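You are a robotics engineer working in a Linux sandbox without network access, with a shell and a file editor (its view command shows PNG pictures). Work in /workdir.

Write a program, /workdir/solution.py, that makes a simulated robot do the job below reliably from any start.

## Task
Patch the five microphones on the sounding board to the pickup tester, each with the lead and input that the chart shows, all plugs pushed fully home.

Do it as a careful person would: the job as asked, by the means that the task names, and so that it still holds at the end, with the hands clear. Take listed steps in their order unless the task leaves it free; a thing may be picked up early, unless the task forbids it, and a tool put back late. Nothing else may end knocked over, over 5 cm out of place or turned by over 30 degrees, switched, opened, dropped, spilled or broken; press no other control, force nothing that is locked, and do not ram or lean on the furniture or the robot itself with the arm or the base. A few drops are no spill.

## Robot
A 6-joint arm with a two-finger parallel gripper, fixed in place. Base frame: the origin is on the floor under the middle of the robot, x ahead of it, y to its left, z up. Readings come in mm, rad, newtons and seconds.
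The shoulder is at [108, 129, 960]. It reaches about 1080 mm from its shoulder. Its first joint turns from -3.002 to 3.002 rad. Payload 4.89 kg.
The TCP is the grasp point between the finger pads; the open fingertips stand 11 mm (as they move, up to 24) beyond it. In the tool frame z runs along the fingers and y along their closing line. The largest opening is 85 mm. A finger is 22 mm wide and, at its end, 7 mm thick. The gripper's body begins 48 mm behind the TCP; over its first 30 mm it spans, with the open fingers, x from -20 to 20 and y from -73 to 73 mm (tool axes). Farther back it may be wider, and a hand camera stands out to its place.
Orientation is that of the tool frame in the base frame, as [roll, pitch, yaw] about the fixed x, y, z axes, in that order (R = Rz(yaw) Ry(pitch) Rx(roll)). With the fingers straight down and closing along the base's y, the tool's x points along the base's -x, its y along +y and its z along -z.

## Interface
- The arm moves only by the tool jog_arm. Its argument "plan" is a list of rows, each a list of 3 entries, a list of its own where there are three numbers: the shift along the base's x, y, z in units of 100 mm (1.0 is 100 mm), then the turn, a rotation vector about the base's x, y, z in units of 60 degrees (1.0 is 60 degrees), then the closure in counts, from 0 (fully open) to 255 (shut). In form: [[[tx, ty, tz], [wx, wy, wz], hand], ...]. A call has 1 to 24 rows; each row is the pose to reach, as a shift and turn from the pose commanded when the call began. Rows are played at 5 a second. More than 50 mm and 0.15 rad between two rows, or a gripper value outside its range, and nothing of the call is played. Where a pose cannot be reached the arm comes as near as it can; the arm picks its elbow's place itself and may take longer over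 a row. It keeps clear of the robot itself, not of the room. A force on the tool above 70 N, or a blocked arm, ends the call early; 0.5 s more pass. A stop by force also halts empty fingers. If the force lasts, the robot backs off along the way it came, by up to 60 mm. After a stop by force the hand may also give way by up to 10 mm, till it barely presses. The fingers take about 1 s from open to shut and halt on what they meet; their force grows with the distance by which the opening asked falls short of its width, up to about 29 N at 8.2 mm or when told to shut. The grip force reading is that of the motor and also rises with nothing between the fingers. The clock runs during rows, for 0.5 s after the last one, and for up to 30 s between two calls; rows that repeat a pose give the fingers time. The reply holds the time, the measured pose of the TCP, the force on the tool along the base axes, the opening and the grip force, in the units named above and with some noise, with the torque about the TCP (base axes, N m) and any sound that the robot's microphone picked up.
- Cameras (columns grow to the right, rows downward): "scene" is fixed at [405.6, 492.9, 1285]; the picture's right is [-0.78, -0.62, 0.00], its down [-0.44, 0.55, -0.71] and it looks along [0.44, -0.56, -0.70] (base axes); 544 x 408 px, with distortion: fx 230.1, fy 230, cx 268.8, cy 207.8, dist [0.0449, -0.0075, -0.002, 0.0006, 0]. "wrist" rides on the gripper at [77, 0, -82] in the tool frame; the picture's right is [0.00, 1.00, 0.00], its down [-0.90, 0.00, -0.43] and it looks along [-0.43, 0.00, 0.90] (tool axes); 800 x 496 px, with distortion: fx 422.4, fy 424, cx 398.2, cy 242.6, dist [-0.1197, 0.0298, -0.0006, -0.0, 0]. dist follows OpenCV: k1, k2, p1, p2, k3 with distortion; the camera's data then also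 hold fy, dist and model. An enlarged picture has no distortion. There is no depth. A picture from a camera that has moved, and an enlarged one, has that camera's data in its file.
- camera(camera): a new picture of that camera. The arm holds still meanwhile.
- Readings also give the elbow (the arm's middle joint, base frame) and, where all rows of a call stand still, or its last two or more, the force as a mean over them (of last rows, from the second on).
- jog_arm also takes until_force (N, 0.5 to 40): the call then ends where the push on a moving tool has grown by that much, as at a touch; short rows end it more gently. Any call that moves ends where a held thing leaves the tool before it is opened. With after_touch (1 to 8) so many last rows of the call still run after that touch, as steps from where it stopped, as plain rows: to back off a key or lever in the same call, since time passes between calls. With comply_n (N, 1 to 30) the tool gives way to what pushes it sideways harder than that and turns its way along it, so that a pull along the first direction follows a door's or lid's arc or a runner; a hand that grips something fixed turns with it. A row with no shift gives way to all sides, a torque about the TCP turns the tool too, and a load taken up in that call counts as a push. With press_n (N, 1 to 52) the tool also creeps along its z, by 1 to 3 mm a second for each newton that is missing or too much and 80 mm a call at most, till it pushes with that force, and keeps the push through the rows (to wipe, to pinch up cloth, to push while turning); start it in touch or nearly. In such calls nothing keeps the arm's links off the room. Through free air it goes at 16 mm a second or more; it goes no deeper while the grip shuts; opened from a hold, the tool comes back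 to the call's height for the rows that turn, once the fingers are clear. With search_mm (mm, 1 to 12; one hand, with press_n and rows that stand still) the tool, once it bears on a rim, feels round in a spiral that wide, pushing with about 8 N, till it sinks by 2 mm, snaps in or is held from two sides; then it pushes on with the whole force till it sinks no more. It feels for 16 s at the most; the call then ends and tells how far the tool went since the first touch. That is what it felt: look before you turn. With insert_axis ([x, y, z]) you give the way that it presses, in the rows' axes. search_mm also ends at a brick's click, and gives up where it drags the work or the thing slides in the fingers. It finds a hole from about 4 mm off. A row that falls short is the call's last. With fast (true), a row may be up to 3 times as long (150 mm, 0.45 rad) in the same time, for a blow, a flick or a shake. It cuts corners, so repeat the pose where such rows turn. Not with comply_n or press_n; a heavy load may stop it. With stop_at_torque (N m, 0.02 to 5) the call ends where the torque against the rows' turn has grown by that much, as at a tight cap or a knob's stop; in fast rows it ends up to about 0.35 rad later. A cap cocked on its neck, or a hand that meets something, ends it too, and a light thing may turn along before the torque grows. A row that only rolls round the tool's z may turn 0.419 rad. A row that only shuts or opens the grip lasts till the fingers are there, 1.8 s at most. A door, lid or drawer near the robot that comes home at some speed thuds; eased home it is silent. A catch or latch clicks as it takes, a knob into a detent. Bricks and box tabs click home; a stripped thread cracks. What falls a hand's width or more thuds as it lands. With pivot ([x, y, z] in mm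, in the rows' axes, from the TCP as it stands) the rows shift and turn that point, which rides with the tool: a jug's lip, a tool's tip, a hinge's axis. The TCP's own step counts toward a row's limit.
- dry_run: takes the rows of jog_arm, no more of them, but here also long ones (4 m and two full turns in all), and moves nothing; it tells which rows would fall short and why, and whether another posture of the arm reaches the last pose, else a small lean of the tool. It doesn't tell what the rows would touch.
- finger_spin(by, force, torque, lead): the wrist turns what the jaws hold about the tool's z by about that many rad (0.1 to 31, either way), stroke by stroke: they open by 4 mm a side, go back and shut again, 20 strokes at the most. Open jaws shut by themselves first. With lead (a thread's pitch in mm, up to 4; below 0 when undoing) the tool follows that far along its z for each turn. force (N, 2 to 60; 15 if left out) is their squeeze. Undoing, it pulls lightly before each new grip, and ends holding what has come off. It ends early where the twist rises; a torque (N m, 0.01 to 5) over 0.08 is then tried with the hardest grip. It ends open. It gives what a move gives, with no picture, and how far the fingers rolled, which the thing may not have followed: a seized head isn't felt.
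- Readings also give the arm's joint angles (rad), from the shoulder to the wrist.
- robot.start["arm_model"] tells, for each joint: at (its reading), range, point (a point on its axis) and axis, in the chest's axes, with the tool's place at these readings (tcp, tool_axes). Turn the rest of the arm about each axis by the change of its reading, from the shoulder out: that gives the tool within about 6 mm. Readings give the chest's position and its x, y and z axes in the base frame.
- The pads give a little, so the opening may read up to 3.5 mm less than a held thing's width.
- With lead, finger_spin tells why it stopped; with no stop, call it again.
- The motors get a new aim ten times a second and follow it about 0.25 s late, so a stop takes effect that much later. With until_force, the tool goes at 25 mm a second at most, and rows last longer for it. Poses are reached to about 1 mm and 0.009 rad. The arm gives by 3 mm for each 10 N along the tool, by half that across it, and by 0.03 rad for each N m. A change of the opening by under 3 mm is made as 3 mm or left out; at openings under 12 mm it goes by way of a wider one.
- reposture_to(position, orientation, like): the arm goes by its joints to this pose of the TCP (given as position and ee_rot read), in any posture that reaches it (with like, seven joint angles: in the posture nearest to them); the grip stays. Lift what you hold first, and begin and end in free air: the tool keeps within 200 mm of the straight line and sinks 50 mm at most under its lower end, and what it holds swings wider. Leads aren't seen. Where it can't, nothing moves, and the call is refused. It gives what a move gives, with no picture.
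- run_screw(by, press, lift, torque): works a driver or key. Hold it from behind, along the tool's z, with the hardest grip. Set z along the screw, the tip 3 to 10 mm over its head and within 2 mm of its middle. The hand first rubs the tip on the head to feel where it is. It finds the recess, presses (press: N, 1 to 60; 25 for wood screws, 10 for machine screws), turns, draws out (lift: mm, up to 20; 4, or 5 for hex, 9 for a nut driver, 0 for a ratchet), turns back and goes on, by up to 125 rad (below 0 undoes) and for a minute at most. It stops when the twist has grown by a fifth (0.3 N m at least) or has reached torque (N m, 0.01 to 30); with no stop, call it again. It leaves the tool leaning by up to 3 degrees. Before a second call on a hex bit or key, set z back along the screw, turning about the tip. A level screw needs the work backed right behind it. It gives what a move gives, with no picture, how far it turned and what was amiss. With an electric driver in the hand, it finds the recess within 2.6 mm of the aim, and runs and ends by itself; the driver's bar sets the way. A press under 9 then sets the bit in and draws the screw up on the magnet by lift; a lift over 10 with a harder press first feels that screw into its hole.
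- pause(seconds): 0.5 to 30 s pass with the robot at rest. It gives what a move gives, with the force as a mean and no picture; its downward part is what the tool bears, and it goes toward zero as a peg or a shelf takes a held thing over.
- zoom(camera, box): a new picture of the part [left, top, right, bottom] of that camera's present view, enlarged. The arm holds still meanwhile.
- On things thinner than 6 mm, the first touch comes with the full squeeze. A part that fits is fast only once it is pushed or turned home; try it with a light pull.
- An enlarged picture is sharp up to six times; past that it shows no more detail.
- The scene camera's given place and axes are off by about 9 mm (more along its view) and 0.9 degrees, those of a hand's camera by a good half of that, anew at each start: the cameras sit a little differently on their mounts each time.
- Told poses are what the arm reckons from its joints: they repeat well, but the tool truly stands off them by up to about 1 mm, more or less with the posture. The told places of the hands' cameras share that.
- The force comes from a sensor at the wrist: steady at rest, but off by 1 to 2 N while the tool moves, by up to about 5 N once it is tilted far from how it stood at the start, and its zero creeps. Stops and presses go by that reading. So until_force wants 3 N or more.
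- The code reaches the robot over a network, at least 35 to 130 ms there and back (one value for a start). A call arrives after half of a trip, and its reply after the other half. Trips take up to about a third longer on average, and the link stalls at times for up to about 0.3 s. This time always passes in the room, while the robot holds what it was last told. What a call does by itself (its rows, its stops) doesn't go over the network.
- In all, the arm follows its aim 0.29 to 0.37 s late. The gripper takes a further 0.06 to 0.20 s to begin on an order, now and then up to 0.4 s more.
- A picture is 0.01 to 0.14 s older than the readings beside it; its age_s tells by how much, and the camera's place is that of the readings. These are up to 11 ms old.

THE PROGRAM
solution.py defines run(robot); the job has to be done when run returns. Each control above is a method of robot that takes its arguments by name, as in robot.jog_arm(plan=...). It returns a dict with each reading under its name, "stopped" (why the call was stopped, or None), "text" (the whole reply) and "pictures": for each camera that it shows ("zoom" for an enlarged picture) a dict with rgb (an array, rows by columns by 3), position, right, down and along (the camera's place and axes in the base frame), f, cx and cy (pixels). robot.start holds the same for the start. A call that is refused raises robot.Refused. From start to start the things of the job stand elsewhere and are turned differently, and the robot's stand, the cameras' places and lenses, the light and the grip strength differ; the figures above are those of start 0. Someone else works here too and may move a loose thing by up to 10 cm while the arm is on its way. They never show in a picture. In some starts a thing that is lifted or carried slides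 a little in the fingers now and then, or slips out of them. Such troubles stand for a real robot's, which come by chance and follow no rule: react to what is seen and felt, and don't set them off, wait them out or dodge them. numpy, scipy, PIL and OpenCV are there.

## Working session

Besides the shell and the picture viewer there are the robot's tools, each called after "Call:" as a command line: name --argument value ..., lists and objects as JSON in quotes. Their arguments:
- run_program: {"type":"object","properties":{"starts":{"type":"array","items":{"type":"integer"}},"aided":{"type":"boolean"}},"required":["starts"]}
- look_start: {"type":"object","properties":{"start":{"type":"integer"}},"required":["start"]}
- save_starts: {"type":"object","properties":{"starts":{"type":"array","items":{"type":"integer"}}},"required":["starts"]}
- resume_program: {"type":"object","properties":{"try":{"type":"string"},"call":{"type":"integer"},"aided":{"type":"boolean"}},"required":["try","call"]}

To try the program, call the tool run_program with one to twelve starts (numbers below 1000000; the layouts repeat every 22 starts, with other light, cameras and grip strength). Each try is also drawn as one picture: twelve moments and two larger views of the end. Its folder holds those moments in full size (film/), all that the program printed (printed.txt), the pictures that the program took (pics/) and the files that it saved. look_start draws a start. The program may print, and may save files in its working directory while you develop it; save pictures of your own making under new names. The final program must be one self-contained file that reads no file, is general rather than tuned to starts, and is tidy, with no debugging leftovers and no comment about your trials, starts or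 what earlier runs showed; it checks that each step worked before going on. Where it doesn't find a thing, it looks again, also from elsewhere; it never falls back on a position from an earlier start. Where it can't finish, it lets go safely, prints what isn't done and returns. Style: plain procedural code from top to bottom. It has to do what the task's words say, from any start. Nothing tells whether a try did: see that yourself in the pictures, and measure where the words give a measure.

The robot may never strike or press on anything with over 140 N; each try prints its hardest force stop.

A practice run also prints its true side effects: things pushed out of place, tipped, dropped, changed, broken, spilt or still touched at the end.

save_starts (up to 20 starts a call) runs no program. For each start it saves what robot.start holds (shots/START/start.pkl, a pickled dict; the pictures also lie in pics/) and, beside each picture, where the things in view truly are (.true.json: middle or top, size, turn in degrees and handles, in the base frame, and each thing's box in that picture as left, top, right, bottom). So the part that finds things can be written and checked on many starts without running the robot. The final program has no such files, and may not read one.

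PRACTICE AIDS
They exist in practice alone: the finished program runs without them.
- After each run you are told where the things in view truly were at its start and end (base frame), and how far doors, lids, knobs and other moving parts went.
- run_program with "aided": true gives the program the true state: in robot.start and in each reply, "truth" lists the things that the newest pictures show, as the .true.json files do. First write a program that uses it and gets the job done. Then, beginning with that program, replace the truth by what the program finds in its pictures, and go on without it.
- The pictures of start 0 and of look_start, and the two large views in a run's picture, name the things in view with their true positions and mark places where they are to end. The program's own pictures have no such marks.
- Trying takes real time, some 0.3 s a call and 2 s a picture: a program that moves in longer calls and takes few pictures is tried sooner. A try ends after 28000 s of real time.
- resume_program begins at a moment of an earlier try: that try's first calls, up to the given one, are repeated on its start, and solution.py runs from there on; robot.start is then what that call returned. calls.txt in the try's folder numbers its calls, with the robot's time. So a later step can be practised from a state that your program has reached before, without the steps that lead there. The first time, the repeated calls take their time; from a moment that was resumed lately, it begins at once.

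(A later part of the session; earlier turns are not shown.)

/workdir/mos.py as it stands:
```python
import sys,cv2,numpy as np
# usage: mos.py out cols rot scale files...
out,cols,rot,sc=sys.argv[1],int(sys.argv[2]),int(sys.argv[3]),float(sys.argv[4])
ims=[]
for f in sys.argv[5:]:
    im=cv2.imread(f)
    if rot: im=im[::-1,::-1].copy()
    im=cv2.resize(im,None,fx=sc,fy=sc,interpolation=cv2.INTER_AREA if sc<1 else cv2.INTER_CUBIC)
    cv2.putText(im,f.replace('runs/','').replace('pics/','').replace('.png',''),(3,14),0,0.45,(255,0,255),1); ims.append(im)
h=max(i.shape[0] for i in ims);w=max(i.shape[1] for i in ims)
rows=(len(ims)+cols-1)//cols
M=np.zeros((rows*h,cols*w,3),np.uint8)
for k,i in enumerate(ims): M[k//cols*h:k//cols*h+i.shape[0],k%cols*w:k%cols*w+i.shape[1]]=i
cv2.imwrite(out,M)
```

Call:
run_program --starts '[1,3,5,7,9,12,14,16,18,20,21,11]'

```text
start 1: the program ran to its end; ended at 59 s after 34 calls; force stops 0; side effects: none; picture: runs/010_start1/film.png
truly, at the start (base frame, mm): red patch lead middle [699.0, 366.0, 743.0]; red jack plug middle [532.0, 199.0, 747.0], turned -49.0 degrees; red jack plug middle [867.0, 533.0, 747.0], turned -49.0 degrees; white patch lead middle [736.0, 277.0, 743.0]; white jack plug middle [571.0, 107.0, 747.0], turned -49.0 degrees; white jack plug middle [902.0, 445.0, 747.0], turned -48.0 degrees; green patch lead middle [597.0, 412.0, 743.0]; green jack plug middle [428.0, 247.0, 747.0], turned -50.0 degrees; green jack plug middle [767.0, 576.0, 747.0], turned -50.0 degrees; yellow patch lead middle [704.0, 315.0, 743.0]; yellow jack plug middle [531.0, 154.0, 747.0], turned -51.0 degrees; yellow jack plug middle [878.0, 475.0, 747.0], turned -51.0 degrees; blue patch lead middle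 [667.0, 398.0, 743.0]; blue jack plug middle [504.0, 226.0, 747.0], turned -48.0 degrees; blue jack plug middle [831.0, 568.0, 747.0], turned -48.0 degrees
truly, at the end (base frame, mm): red patch lead middle [699.0, 366.0, 743.0]; red jack plug middle [532.0, 199.0, 747.0], turned -49.0 degrees; red jack plug middle [867.0, 533.0, 747.0], turned -49.0 degrees; white patch lead middle [736.0, 277.0, 743.0]; white jack plug middle [571.0, 107.0, 747.0], turned -49.0 degrees; white jack plug middle [902.0, 445.0, 747.0], turned -48.0 degrees; green patch lead middle [597.0, 412.0, 743.0]; green jack plug middle [428.0, 247.0, 747.0], turned -50.0 degrees; green jack plug middle [767.0, 576.0, 747.0], turned -50.0 degrees; yellow patch lead middle [704.0, 315.0, 743.0]; yellow jack plug middle [531.0, 154.0, 747.0], turned -51.0 degrees; yellow jack plug middle [878.0, 475.0, 747.0], turned -51.0 degrees; blue patch lead middle [667.0, 398.0, 743.0]; blue jack plug middle [504.0, 226.0, 747.0], turned -48.0 degrees; blue jack plug middle [831.0, 568.0, 747.0], turned -48.0 degrees; piezo ring middle [890.0, 715.0, 747.0], turned 45.0 degrees
sockets seen in 7 pictures, misfit 0.16 mm
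True [493.33 370.08 786.38   2.35] [1.9116e+02 1.9069e+02 1.6000e-01 0.0000e+00]

start 3: the program ran to its end; ended at 60 s after 34 calls; force stops 0; side effects: none; picture: runs/010_start3/film.png
truly, at the start (base frame, mm): red patch lead middle [605.0, 353.0, 743.0]; red jack plug middle [439.0, 185.0, 747.0], turned -49.0 degrees; red jack plug middle [773.0, 520.0, 747.0], turned -49.0 degrees; white patch lead middle [710.0, 345.0, 743.0]; white jack plug middle [538.0, 182.0, 747.0], turned -51.0 degrees; white jack plug middle [882.0, 507.0, 747.0], turned -50.0 degrees; green patch lead middle [576.0, 461.0, 743.0]; green jack plug middle [409.0, 293.0, 747.0], turned -49.0 degrees; green jack plug middle [744.0, 628.0, 747.0], turned -49.0 degrees; yellow patch lead middle [655.0, 347.0, 743.0]; yellow jack plug middle [486.0, 181.0, 747.0], turned -50.0 degrees; yellow jack plug middle [825.0, 512.0, 747.0], turned -49.0 degrees; blue patch lead middle [584.0, 390.0, 743.0]; blue jack plug middle [418.0, 222.0, 747.0], turned -49.0 degrees; blue jack plug middle [752.0, 557.0, 747.0], turned -49.0 degrees
truly, at the end (base frame, mm): red patch lead middle [605.0, 353.0, 743.0]; red jack plug middle [439.0, 185.0, 747.0], turned -49.0 degrees; red jack plug middle [773.0, 520.0, 747.0], turned -49.0 degrees; white patch lead middle [710.0, 345.0, 743.0]; white jack plug middle [538.0, 182.0, 747.0], turned -51.0 degrees; white jack plug middle [882.0, 507.0, 747.0], turned -50.0 degrees; green patch lead middle [576.0, 461.0, 743.0]; green jack plug middle [409.0, 293.0, 747.0], turned -49.0 degrees; green jack plug middle [744.0, 628.0, 747.0], turned -49.0 degrees; yellow patch lead middle [655.0, 347.0, 743.0]; yellow jack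 plug middle [486.0, 181.0, 747.0], turned -50.0 degrees; yellow jack plug middle [825.0, 512.0, 747.0], turned -49.0 degrees; blue patch lead middle [584.0, 390.0, 743.0]; blue jack plug middle [418.0, 222.0, 747.0], turned -49.0 degrees; blue jack plug middle [752.0, 557.0, 747.0], turned -49.0 degrees; piezo ring middle [819.0, 715.0, 747.0], turned 45.0 degrees
sockets seen in 7 pictures, misfit 0.11 mm
True [421.95 371.57 785.77   2.36] [ 1.9087e+02  1.9082e+02  9.0000e-02 -0.0000e+00]

start 5: the program ran to its end; ended at 77 s after 42 calls; force stops 0; side effects: none; picture: runs/010_start5/film.png
truly, at the start (base frame, mm): red patch lead middle [649.0, 397.0, 743.0]; red jack plug middle [481.0, 230.0, 747.0], turned -50.0 degrees; red jack plug middle [818.0, 562.0, 747.0], turned -49.0 degrees; white patch lead middle [728.0, 353.0, 743.0]; white jack plug middle [556.0, 191.0, 747.0], turned -51.0 degrees; white jack plug middle [901.0, 513.0, 747.0], turned -51.0 degrees; green patch lead middle [587.0, 470.0, 743.0]; green jack plug middle [416.0, 307.0, 747.0], turned -51.0 degrees; green jack plug middle [759.0, 632.0, 747.0], turned -50.0 degrees; yellow patch lead middle [687.0, 392.0, 743.0]; yellow jack plug middle [521.0, 225.0, 747.0], turned -49.0 degrees; yellow jack plug middle [856.0, 559.0, 747.0], turned -49.0 degrees; blue patch lead middle [631.0, 441.0, 743.0]; blue jack plug middle [459.0, 278.0, 747.0], turned -51.0 degrees; blue jack plug middle [804.0, 602.0, 747.0], turned -51.0 degrees; patch chart middle [397.0, 675.0, 873.0], turned 56.0 degrees
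truly, at the end (base frame, mm): red patch lead middle [649.0, 397.0, 743.0]; red jack plug middle [481.0, 230.0, 747.0], turned -50.0 degrees; red jack plug middle [818.0, 562.0, 747.0], turned -49.0 degrees; white patch lead middle [728.0, 353.0, 743.0]; white jack plug middle [556.0, 191.0, 747.0], turned -51.0 degrees; white jack plug middle [901.0, 513.0, 747.0], turned -51.0 degrees; green patch lead middle [587.0, 470.0, 743.0]; green jack plug middle [416.0, 307.0, 747.0], turned -51.0 degrees; green jack plug middle [759.0, 632.0, 747.0], turned -50.0 degrees; yellow patch lead middle [687.0, 392.0, 743.0]; yellow jack plug middle [521.0, 225.0, 747.0], turned -49.0 degrees; yellow jack plug middle [856.0, 559.0, 747.0], turned -49.0 degrees; blue patch lead middle [631.0, 441.0, 743.0]; blue jack plug middle [459.0, 278.0, 747.0], turned -51.0 degrees; blue jack plug middle [804.0, 602.0, 747.0], turned -51.0 degrees; piezo ring middle [855.0, 750.0, 747.0], turned 45.0 degrees
sockets seen in 7 pictures, misfit 0.11 mm
True [458.27 405.93 785.67   2.35] [ 1.9152e+02  1.9029e+02 -2.0000e-02 -0.0000e+00]

start 7: the program ran to its end; ended at 59 s after 32 calls; force stops 0; side effects: none; picture: runs/010_start7/film.png
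truly, at the start (base frame, mm): red patch lead middle [608.0, 280.0, 743.0]; red jack plug middle [438.0, 115.0, 747.0], turned -50.0 degrees; red jack plug middle [779.0, 443.0, 747.0], turned -50.0 degrees; white patch lead middle [662.0, 215.0, 743.0]; white jack plug middle [494.0, 62.0, 747.0], turned -32.0 degrees; white jack plug middle [833.0, 372.0, 747.0], turned -39.0 degrees; green patch lead middle [541.0, 388.0, 743.0]; green jack plug middle [367.0, 227.0, 747.0], turned -52.0 degrees; green jack plug middle [716.0, 547.0, 747.0], turned -51.0 degrees; yellow patch lead middle [721.0, 294.0, 744.0]; yellow jack plug middle [582.0, 106.0, 747.0], turned 152.0 degrees; yellow jack plug middle [886.0, 462.0, 747.0], turned -40.0 degrees; blue patch lead middle [583.0, 313.0, 743.0]; blue jack plug middle [420.0, 142.0, 747.0], turned -48.0 degrees; blue jack plug middle [747.0, 484.0, 747.0], turned -47.0 degrees; patch chart middle [292.0, 543.0, 873.0], turned 50.0 degrees
truly, at the end (base frame, mm): red patch lead middle [608.0, 280.0, 743.0]; red jack plug middle [438.0, 115.0, 747.0], turned -50.0 degrees; red jack plug middle [779.0, 443.0, 747.0], turned -50.0 degrees; white patch lead middle [662.0, 215.0, 743.0]; white jack plug middle [494.0, 62.0, 747.0], turned -32.0 degrees; white jack plug middle [833.0, 372.0, 747.0], turned -39.0 degrees; green patch lead middle [541.0, 388.0, 743.0]; green jack plug middle [367.0, 227.0, 747.0], turned -52.0 degrees; green jack plug middle [716.0, 547.0, 747.0], turned -51.0 degrees; yellow patch lead middle [721.0, 294.0, 744.0]; yellow jack plug middle [582.0, 106.0, 747.0], turned 152.0 degrees; yellow jack plug middle [886.0, 462.0, 747.0], turned -40.0 degrees; blue patch lead middle [583.0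, 313.0, 743.0]; blue jack plug middle [420.0, 142.0, 747.0], turned -48.0 degrees; blue jack plug middle [747.0, 484.0, 747.0], turned -47.0 degrees; cracked piezo ring middle [982.0, 595.0, 747.0], turned 45.0 degrees
sockets seen in 6 pictures, misfit 0.09 mm
True [422.46 300.37 785.95   2.35] [ 1.9108e+02  1.9087e+02  1.9000e-01 -0.0000e+00]

start 9: the program ran to its end; ended at 60 s after 34 calls; force stops 0; side effects: none; picture: runs/010_start9/film.png
truly, at the start (base frame, mm): red patch lead middle [620.0, 428.0, 743.0]; red jack plug middle [451.0, 262.0, 747.0], turned -50.0 degrees; red jack plug middle [790.0, 592.0, 747.0], turned -49.0 degrees; white patch lead middle [716.0, 395.0, 743.0]; white jack plug middle [551.0, 225.0, 747.0], turned -49.0 degrees; white jack plug middle [883.0, 563.0, 747.0], turned -48.0 degrees; green patch lead middle [564.0, 524.0, 743.0]; green jack plug middle [385.0, 369.0, 747.0], turned -54.0 degrees; green jack plug middle [744.0, 677.0, 747.0], turned -53.0 degrees; yellow patch lead middle [671.0, 410.0, 743.0]; yellow jack plug middle [501.0, 245.0, 747.0], turned -50.0 degrees; yellow jack plug middle [842.0, 573.0, 747.0], turned -50.0 degrees; blue patch lead middle [593.0, 460.0, 743.0]; blue jack plug middle [427.0, 292.0, 747.0], turned -49.0 degrees; blue jack plug middle [761.0, 627.0, 747.0], turned -49.0 degrees
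truly, at the end (base frame, mm): red patch lead middle [620.0, 428.0, 743.0]; red jack plug middle [451.0, 262.0, 747.0], turned -50.0 degrees; red jack plug middle [790.0, 592.0, 747.0], turned -49.0 degrees; white patch lead middle [716.0, 395.0, 743.0]; white jack plug middle [551.0, 225.0, 747.0], turned -49.0 degrees; white jack plug middle [883.0, 563.0, 747.0], turned -48.0 degrees; green patch lead middle [564.0, 524.0, 743.0]; green jack plug middle [385.0, 369.0, 747.0], turned -54.0 degrees; green jack plug middle [744.0, 677.0, 747.0], turned -53.0 degrees; yellow patch lead middle [671.0, 410.0, 743.0]; yellow jack plug middle [501.0, 245.0, 747.0], turned -50.0 degrees; yellow jack plug middle [842.0, 573.0, 747.0], turned -50.0 degrees; blue patch lead middle [593.0, 460.0, 743.0]; blue jack plug middle [427.0, 292.0, 747.0], turned -49.0 degrees; blue jack plug middle [761.0, 627.0, 747.0], turned -49.0 degrees; cracked piezo ring middle [982.0, 736.0, 747.0], turned 45.0 degrees
sockets seen in 7 pictures, misfit 0.10 mm
True [421.22 440.08 785.75   2.36] [ 1.9105e+02  1.9086e+02 -4.0000e-02 -0.0000e+00]

start 12: the program ran to its end; ended at 58 s after 34 calls; force stops 0; side effects: none; picture: runs/010_start12/film.png
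truly, at the start (base frame, mm): red patch lead middle [775.0, 382.0, 743.0]; red jack plug middle [609.0, 214.0, 747.0], turned -49.0 degrees; red jack plug middle [942.0, 549.0, 747.0], turned -49.0 degrees; white patch lead middle [773.0, 271.0, 743.0]; white jack plug middle [608.0, 102.0, 747.0], turned -49.0 degrees; white jack plug middle [940.0, 439.0, 747.0], turned -48.0 degrees; green patch lead middle [684.0, 438.0, 743.0]; green jack plug middle [534.0, 255.0, 747.0], turned -44.0 degrees; yellow patch lead middle [728.0, 286.0, 743.0]; yellow jack plug middle [559.0, 120.0, 747.0], turned -50.0 degrees; yellow jack plug middle [899.0, 449.0, 747.0], turned -50.0 degrees; blue patch lead middle [685.0, 348.0, 743.0]; blue jack plug middle [522.0, 177.0, 747.0], turned -48.0 degrees; blue jack plug middle [849.0, 518.0, 747.0], turned -48.0 degrees; patch chart middle [485.0, 593.0, 873.0], turned 49.0 degrees
truly, at the end (base frame, mm): red patch lead middle [775.0, 382.0, 743.0]; red jack plug middle [609.0, 214.0, 747.0], turned -49.0 degrees; red jack plug middle [942.0, 549.0, 747.0], turned -49.0 degrees; white patch lead middle [773.0, 271.0, 743.0]; white jack plug middle [608.0, 102.0, 747.0], turned -49.0 degrees; white jack plug middle [940.0, 439.0, 747.0], turned -48.0 degrees; green patch lead middle [684.0, 438.0, 743.0]; green jack plug middle [534.0, 255.0, 747.0], turned -44.0 degrees; green jack plug middle [836.0, 619.0, 747.0], turned -43.0 degrees; yellow patch lead middle [728.0, 286.0, 743.0]; yellow jack plug middle [559.0, 120.0, 747.0], turned -50.0 degrees; yellow jack plug middle [899.0, 449.0, 747.0], turned -50.0 degrees; blue patch lead middle [685.0, 348.0, 743.0]; blue jack plug middle [522.0, 177.0, 747.0], turned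 -48.0 degrees; blue jack plug middle [849.0, 518.0, 747.0], turned -48.0 degrees; red scrap tray middle [869.0, 757.0, 752.0], turned 45.0 degrees
sockets seen in 7 pictures, misfit 0.12 mm
True [526.73 335.32 785.53   2.36] [191.1  190.79   0.24   0.  ]

start 14: the program ran to its end; ended at 58 s after 34 calls; force stops 0; side effects: none; picture: runs/010_start14/film.png
truly, at the start (base frame, mm): red patch lead middle [654.0, 466.0, 743.0]; red jack plug middle [489.0, 296.0, 747.0], turned -49.0 degrees; red jack plug middle [820.0, 634.0, 747.0], turned -48.0 degrees; white patch lead middle [659.0, 352.0, 743.0]; white jack plug middle [500.0, 177.0, 747.0], turned -47.0 degrees; white jack plug middle [820.0, 526.0, 747.0], turned -46.0 degrees; green patch lead middle [613.0, 537.0, 744.0]; green jack plug middle [451.0, 365.0, 747.0], turned -44.0 degrees; yellow patch lead middle [673.0, 433.0, 743.0]; yellow jack plug middle [508.0, 263.0, 747.0], turned -48.0 degrees; yellow jack plug middle [838.0, 602.0, 747.0], turned -48.0 degrees; blue patch lead middle [605.0, 541.0, 743.0]; blue jack plug middle [430.0, 394.0, 747.0], turned -36.0 degrees
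truly, at the end (base frame, mm): red patch lead middle [654.0, 466.0, 743.0]; red jack plug middle [489.0, 296.0, 747.0], turned -49.0 degrees; red jack plug middle [820.0, 634.0, 747.0], turned -48.0 degrees; white patch lead middle [659.0, 352.0, 743.0]; white jack plug middle [500.0, 177.0, 747.0], turned -47.0 degrees; white jack plug middle [820.0, 526.0, 747.0], turned -46.0 degrees; green patch lead middle [613.0, 537.0, 744.0]; green jack plug middle [451.0, 365.0, 747.0], turned -44.0 degrees; green jack plug middle [766.0, 717.0, 747.0], turned 137.0 degrees; yellow patch lead middle [673.0, 433.0, 743.0]; yellow jack plug middle [508.0, 263.0, 747.0], turned -48.0 degrees; yellow jack plug middle [838.0, 602.0, 747.0], turned -48.0 degrees; blue patch lead middle [605.0, 541.0, 743.0]; blue jack plug middle [430.0, 394.0, 747.0], turned -36.0 degrees; blue jack plug middle [793.0, 681.0, 747.0], turned -49.0 degrees; red scrap tray middle [763.0, 864.0, 752.0], turned 45.0 degrees
sockets seen in 7 pictures, misfit 0.07 mm
True [421.21 441.9  785.5    2.35] [ 1.9105e+02  1.9069e+02  1.6000e-01 -0.0000e+00]

start 16: the program ran to its end; ended at 60 s after 34 calls; force stops 0; side effects: none; picture: runs/010_start16/film.png
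truly, at the start (base frame, mm): red patch lead middle [619.0, 363.0, 743.0]; red jack plug middle [453.0, 196.0, 747.0], turned -49.0 degrees; red jack plug middle [787.0, 530.0, 747.0], turned -49.0 degrees; white patch lead middle [693.0, 313.0, 743.0]; white jack plug middle [532.0, 140.0, 747.0], turned -47.0 degrees; green patch lead middle [572.0, 436.0, 743.0]; green jack plug middle [410.0, 267.0, 747.0], turned 126.0 degrees; green jack plug middle [730.0, 609.0, 747.0], turned -49.0 degrees; yellow patch lead middle [638.0, 323.0, 743.0]; yellow jack plug middle [478.0, 149.0, 747.0], turned -47.0 degrees; yellow jack plug middle [799.0, 496.0, 747.0], turned -46.0 degrees; blue patch lead middle [605.0, 442.0, 745.0]; blue jack plug middle [403.0, 323.0, 747.0], turned -53.0 degrees; blue jack plug middle [764.0, 604.0, 747.0], turned 153.0 degrees; patch chart middle [335.0, 559.0, 873.0], turned 45.0 degrees
truly, at the end (base frame, mm): red patch lead middle [619.0, 363.0, 743.0]; red jack plug middle [453.0, 196.0, 747.0], turned -49.0 degrees; red jack plug middle [787.0, 530.0, 747.0], turned -49.0 degrees; white patch lead middle [693.0, 313.0, 743.0]; white jack plug middle [532.0, 140.0, 747.0], turned -47.0 degrees; white jack plug middle [856.0, 484.0, 747.0], turned -47.0 degrees; green patch lead middle [572.0, 436.0, 743.0]; green jack plug middle [410.0, 267.0, 747.0], turned 126.0 degrees; green jack plug middle [730.0, 609.0, 747.0], turned -49.0 degrees; yellow patch lead middle [638.0, 323.0, 743.0]; yellow jack plug middle [478.0, 149.0, 747.0], turned -47.0 degrees; yellow jack plug middle [799.0, 496.0, 747.0], turned -46.0 degrees; blue patch lead middle [605.0, 442.0, 745.0]; blue jack plug middle [403.0, 323.0, 747.0], turned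 -53.0 degrees; blue jack plug middle [764.0, 604.0, 747.0], turned 153.0 degrees; red scrap tray middle [763.0, 793.0, 752.0], turned 45.0 degrees
False [424.96 361.89 786.     2.35] [190.32 190.1    0.     0.  ]

start 18: the program ran to its end; ended at 56 s after 32 calls; force stops 0; side effects: none; picture: runs/010_start18/film.png
truly, at the start (base frame, mm): red patch lead middle [580.0, 324.0, 743.0]; red jack plug middle [418.0, 151.0, 747.0], turned -47.0 degrees; red jack plug middle [743.0, 495.0, 747.0], turned -47.0 degrees; white patch lead middle [705.0, 318.0, 743.0]; white jack plug middle [538.0, 153.0, 747.0], turned -52.0 degrees; white jack plug middle [862.0, 491.0, 747.0], turned -48.0 degrees; green patch lead middle [522.0, 379.0, 743.0]; green jack plug middle [348.0, 218.0, 747.0], turned -52.0 degrees; green jack plug middle [697.0, 537.0, 747.0], turned -51.0 degrees; yellow patch lead middle [627.0, 259.0, 744.0]; yellow jack plug middle [451.0, 100.0, 747.0], turned 128.0 degrees; yellow jack plug middle [814.0, 403.0, 747.0], turned -50.0 degrees; blue patch lead middle [486.0, 398.0, 743.0]; blue jack plug middle [311.0, 239.0, 747.0], turned -52.0 degrees; blue jack plug middle [662.0, 557.0, 747.0], turned -51.0 degrees
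truly, at the end (base frame, mm): red patch lead middle [580.0, 324.0, 743.0]; red jack plug middle [418.0, 151.0, 747.0], turned -47.0 degrees; red jack plug middle [743.0, 495.0, 747.0], turned -47.0 degrees; white patch lead middle [705.0, 318.0, 743.0]; white jack plug middle [538.0, 153.0, 747.0], turned -52.0 degrees; white jack plug middle [862.0, 491.0, 747.0], turned -48.0 degrees; green patch lead middle [522.0, 379.0, 743.0]; green jack plug middle [348.0, 218.0, 747.0], turned -52.0 degrees; green jack plug middle [697.0, 537.0, 747.0], turned -51.0 degrees; yellow patch lead middle [627.0, 259.0, 744.0]; yellow jack plug middle [451.0, 100.0, 747.0], turned 128.0 degrees; yellow jack plug middle [814.0, 403.0, 747.0], turned -50.0 degrees; blue patch lead middle [486.0, 398.0, 743.0]; blue jack plug middle [311.0, 239.0, 747.0], turned -52.0 degrees; blue jack plug middle [662.0, 557.0, 747.0], turned -51.0 degrees; cracked piezo ring middle [947.0, 630.0, 747.0], turned 45.0 degrees
sockets seen in 6 pictures, misfit 0.14 mm
True [387.24 335.05 785.78   2.35] [1.9128e+02 1.9065e+02 8.0000e-02 0.0000e+00]

start 20: the program ran to its end; ended at 59 s after 34 calls; force stops 0; side effects: none; picture: runs/010_start20/film.png
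truly, at the start (base frame, mm): red patch lead middle [612.0, 423.0, 743.0]; red jack plug middle [449.0, 252.0, 747.0], turned -48.0 degrees; white patch lead middle [664.0, 362.0, 743.0]; white jack plug middle [489.0, 202.0, 747.0], turned -52.0 degrees; white jack plug middle [839.0, 520.0, 747.0], turned -51.0 degrees; green patch lead middle [581.0, 518.0, 743.0]; green jack plug middle [409.0, 356.0, 747.0], turned -51.0 degrees; yellow patch lead middle [638.0, 399.0, 743.0]; yellow jack plug middle [472.0, 231.0, 747.0], turned -49.0 degrees; blue patch lead middle [591.0, 462.0, 743.0]; blue jack plug middle [423.0, 295.0, 747.0], turned -49.0 degrees
truly, at the end (base frame, mm): red patch lead middle [612.0, 423.0, 743.0]; red jack plug middle [449.0, 252.0, 747.0], turned -48.0 degrees; red jack plug middle [777.0, 593.0, 747.0], turned -48.0 degrees; white patch lead middle [664.0, 362.0, 743.0]; white jack plug middle [489.0, 202.0, 747.0], turned -52.0 degrees; white jack plug middle [839.0, 520.0, 747.0], turned -51.0 degrees; green patch lead middle [581.0, 518.0, 743.0]; green jack plug middle [409.0, 356.0, 747.0], turned -51.0 degrees; green jack plug middle [754.0, 679.0, 747.0], turned -51.0 degrees; yellow patch lead middle [638.0, 399.0, 743.0]; yellow jack plug middle [472.0, 231.0, 747.0], turned -49.0 degrees; yellow jack plug middle [806.0, 566.0, 747.0], turned -48.0 degrees; blue patch lead middle [591.0, 462.0, 743.0]; blue jack plug middle [423.0, 295.0, 747.0], turned -49.0 degrees; blue jack plug middle [760.0, 628.0, 747.0], turned -49.0 degrees; cracked piezo ring middle [982.0, 736.0, 747.0], turned 45.0 degrees
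False [420.08 452.51 786.     2.34] [ 1.9167e+02  1.8861e+02  0.0000e+00 -1.0000e-02]

start 21: the program ran to its end; ended at 58 s after 34 calls; force stops 0; side effects: none; picture: runs/010_start21/film.png
truly, at the start (base frame, mm): red patch lead middle [674.0, 341.0, 743.0]; red jack plug middle [507.0, 174.0, 747.0], turned -49.0 degrees; red jack plug middle [842.0, 507.0, 747.0], turned -49.0 degrees; white patch lead middle [806.0, 366.0, 743.0]; white jack plug middle [647.0, 192.0, 747.0], turned -39.0 degrees; green patch lead middle [601.0, 438.0, 743.0]; green jack plug middle [435.0, 270.0, 747.0], turned -49.0 degrees; green jack plug middle [769.0, 606.0, 747.0], turned -49.0 degrees; yellow patch lead middle [724.0, 315.0, 743.0]; yellow jack plug middle [566.0, 139.0, 747.0], turned -46.0 degrees; yellow jack plug middle [883.0, 490.0, 747.0], turned -46.0 degrees; blue patch lead middle [670.0, 397.0, 743.0]; blue jack plug middle [502.0, 230.0, 747.0], turned -50.0 degrees; blue jack plug middle [839.0, 563.0, 747.0], turned -49.0 degrees; patch chart middle [391.0, 657.0, 873.0], turned 43.0 degrees
truly, at the end (base frame, mm): red patch lead middle [674.0, 341.0, 743.0]; red jack plug middle [507.0, 174.0, 747.0], turned -49.0 degrees; red jack plug middle [842.0, 507.0, 747.0], turned -49.0 degrees; white patch lead middle [806.0, 366.0, 743.0]; white jack plug middle [647.0, 192.0, 747.0], turned -39.0 degrees; white jack plug middle [980.0, 526.0, 747.0], turned -51.0 degrees; green patch lead middle [601.0, 438.0, 743.0]; green jack plug middle [435.0, 270.0, 747.0], turned -49.0 degrees; green jack plug middle [769.0, 606.0, 747.0], turned -49.0 degrees; yellow patch lead middle [724.0, 315.0, 743.0]; yellow jack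 plug middle [566.0, 139.0, 747.0], turned -46.0 degrees; yellow jack plug middle [883.0, 490.0, 747.0], turned -46.0 degrees; blue patch lead middle [670.0, 397.0, 743.0]; blue jack plug middle [502.0, 230.0, 747.0], turned -50.0 degrees; blue jack plug middle [839.0, 563.0, 747.0], turned -49.0 degrees; red scrap tray middle [834.0, 793.0, 752.0], turned 45.0 degrees
sockets seen in 7 pictures, misfit 0.08 mm
True [492.32 370.96 785.43   2.36] [ 1.9128e+02  1.9076e+02 -5.0000e-02 -0.0000e+00]

start 11: the program ran to its end; ended at 58 s after 32 calls; force stops 0; side effects: none; picture: runs/010_start11/film.png
truly, at the start (base frame, mm): red patch lead middle [544.0, 354.0, 743.0]; red jack plug middle [376.0, 187.0, 747.0], turned -49.0 degrees; red jack plug middle [713.0, 520.0, 747.0], turned -49.0 degrees; white patch lead middle [598.0, 310.0, 743.0]; white jack plug middle [436.0, 138.0, 747.0], turned -48.0 degrees; white jack plug middle [763.0, 480.0, 747.0], turned -47.0 degrees; green patch lead middle [518.0, 480.0, 743.0]; green jack plug middle [376.0, 291.0, 747.0], turned -41.0 degrees; green jack plug middle [661.0, 668.0, 747.0], turned -41.0 degrees; yellow patch lead middle [567.0, 331.0, 743.0]; yellow jack plug middle [398.0, 165.0, 747.0], turned -50.0 degrees; yellow jack plug middle [736.0, 496.0, 747.0], turned -49.0 degrees; blue patch lead middle [550.0, 425.0, 743.0]; blue jack plug middle [392.0, 249.0, 747.0], turned -46.0 degrees; blue jack plug middle [710.0, 599.0, 747.0], turned -46.0 degrees; patch chart middle [307.0, 721.0, 873.0], turned 52.0 degrees
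truly, at the end (base frame, mm): red patch lead middle [544.0, 354.0, 743.0]; red jack plug middle [376.0, 187.0, 747.0], turned -49.0 degrees; red jack plug middle [713.0, 520.0, 747.0], turned -49.0 degrees; white patch lead middle [598.0, 310.0, 743.0]; white jack plug middle [436.0, 138.0, 747.0], turned -48.0 degrees; white jack plug middle [763.0, 480.0, 747.0], turned -47.0 degrees; green patch lead middle [518.0, 480.0, 743.0]; green jack plug middle [376.0, 291.0, 747.0], turned -41.0 degrees; green jack plug middle [661.0, 668.0, 747.0], turned -41.0 degrees; yellow patch lead middle [567.0, 331.0, 743.0]; yellow jack plug middle [398.0, 165.0, 747.0], turned -50.0 degrees; yellow jack plug middle [736.0, 496.0, 747.0], turned -49.0 degrees; blue patch lead middle [550.0, 425.0, 743.0]; blue jack plug middle [392.0, 249.0, 747.0], turned -46.0 degrees; blue jack plug middle [710.0, 599.0, 747.0], turned -46.0 degrees; cracked piezo ring middle [911.0, 666.0, 747.0], turned 45.0 degrees
False [351.57 377.94 786.     2.36] [191.53 193.59   0.    -0.  ]
```

```bash
cd /workdir; ls runs/010_start16 runs/010_start16/pics | grep -v json | tr '\n' ' '; python3 mos.py v/a.png 4 0 0.6 $(for s in 16 20 11 5; do ls runs/010_start$s/pics/*wrist.png | sed -n '2p;3p;4p;5p;7p;8p;10p;11p'; done)
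```

```text
runs/010_start16: calls.txt film film.png pics printed.txt rig.pkl solution.py  runs/010_start16/pics: 000_scene.png 000_wrist.png 005_wrist.png 008_wrist.png 010_wrist.png 017_wrist.png 019_wrist.png 021_wrist.png 024_wrist.png 026_wrist.png 030_wrist.png 035_wrist.png 038_wrist.png 043_wrist.png 
```

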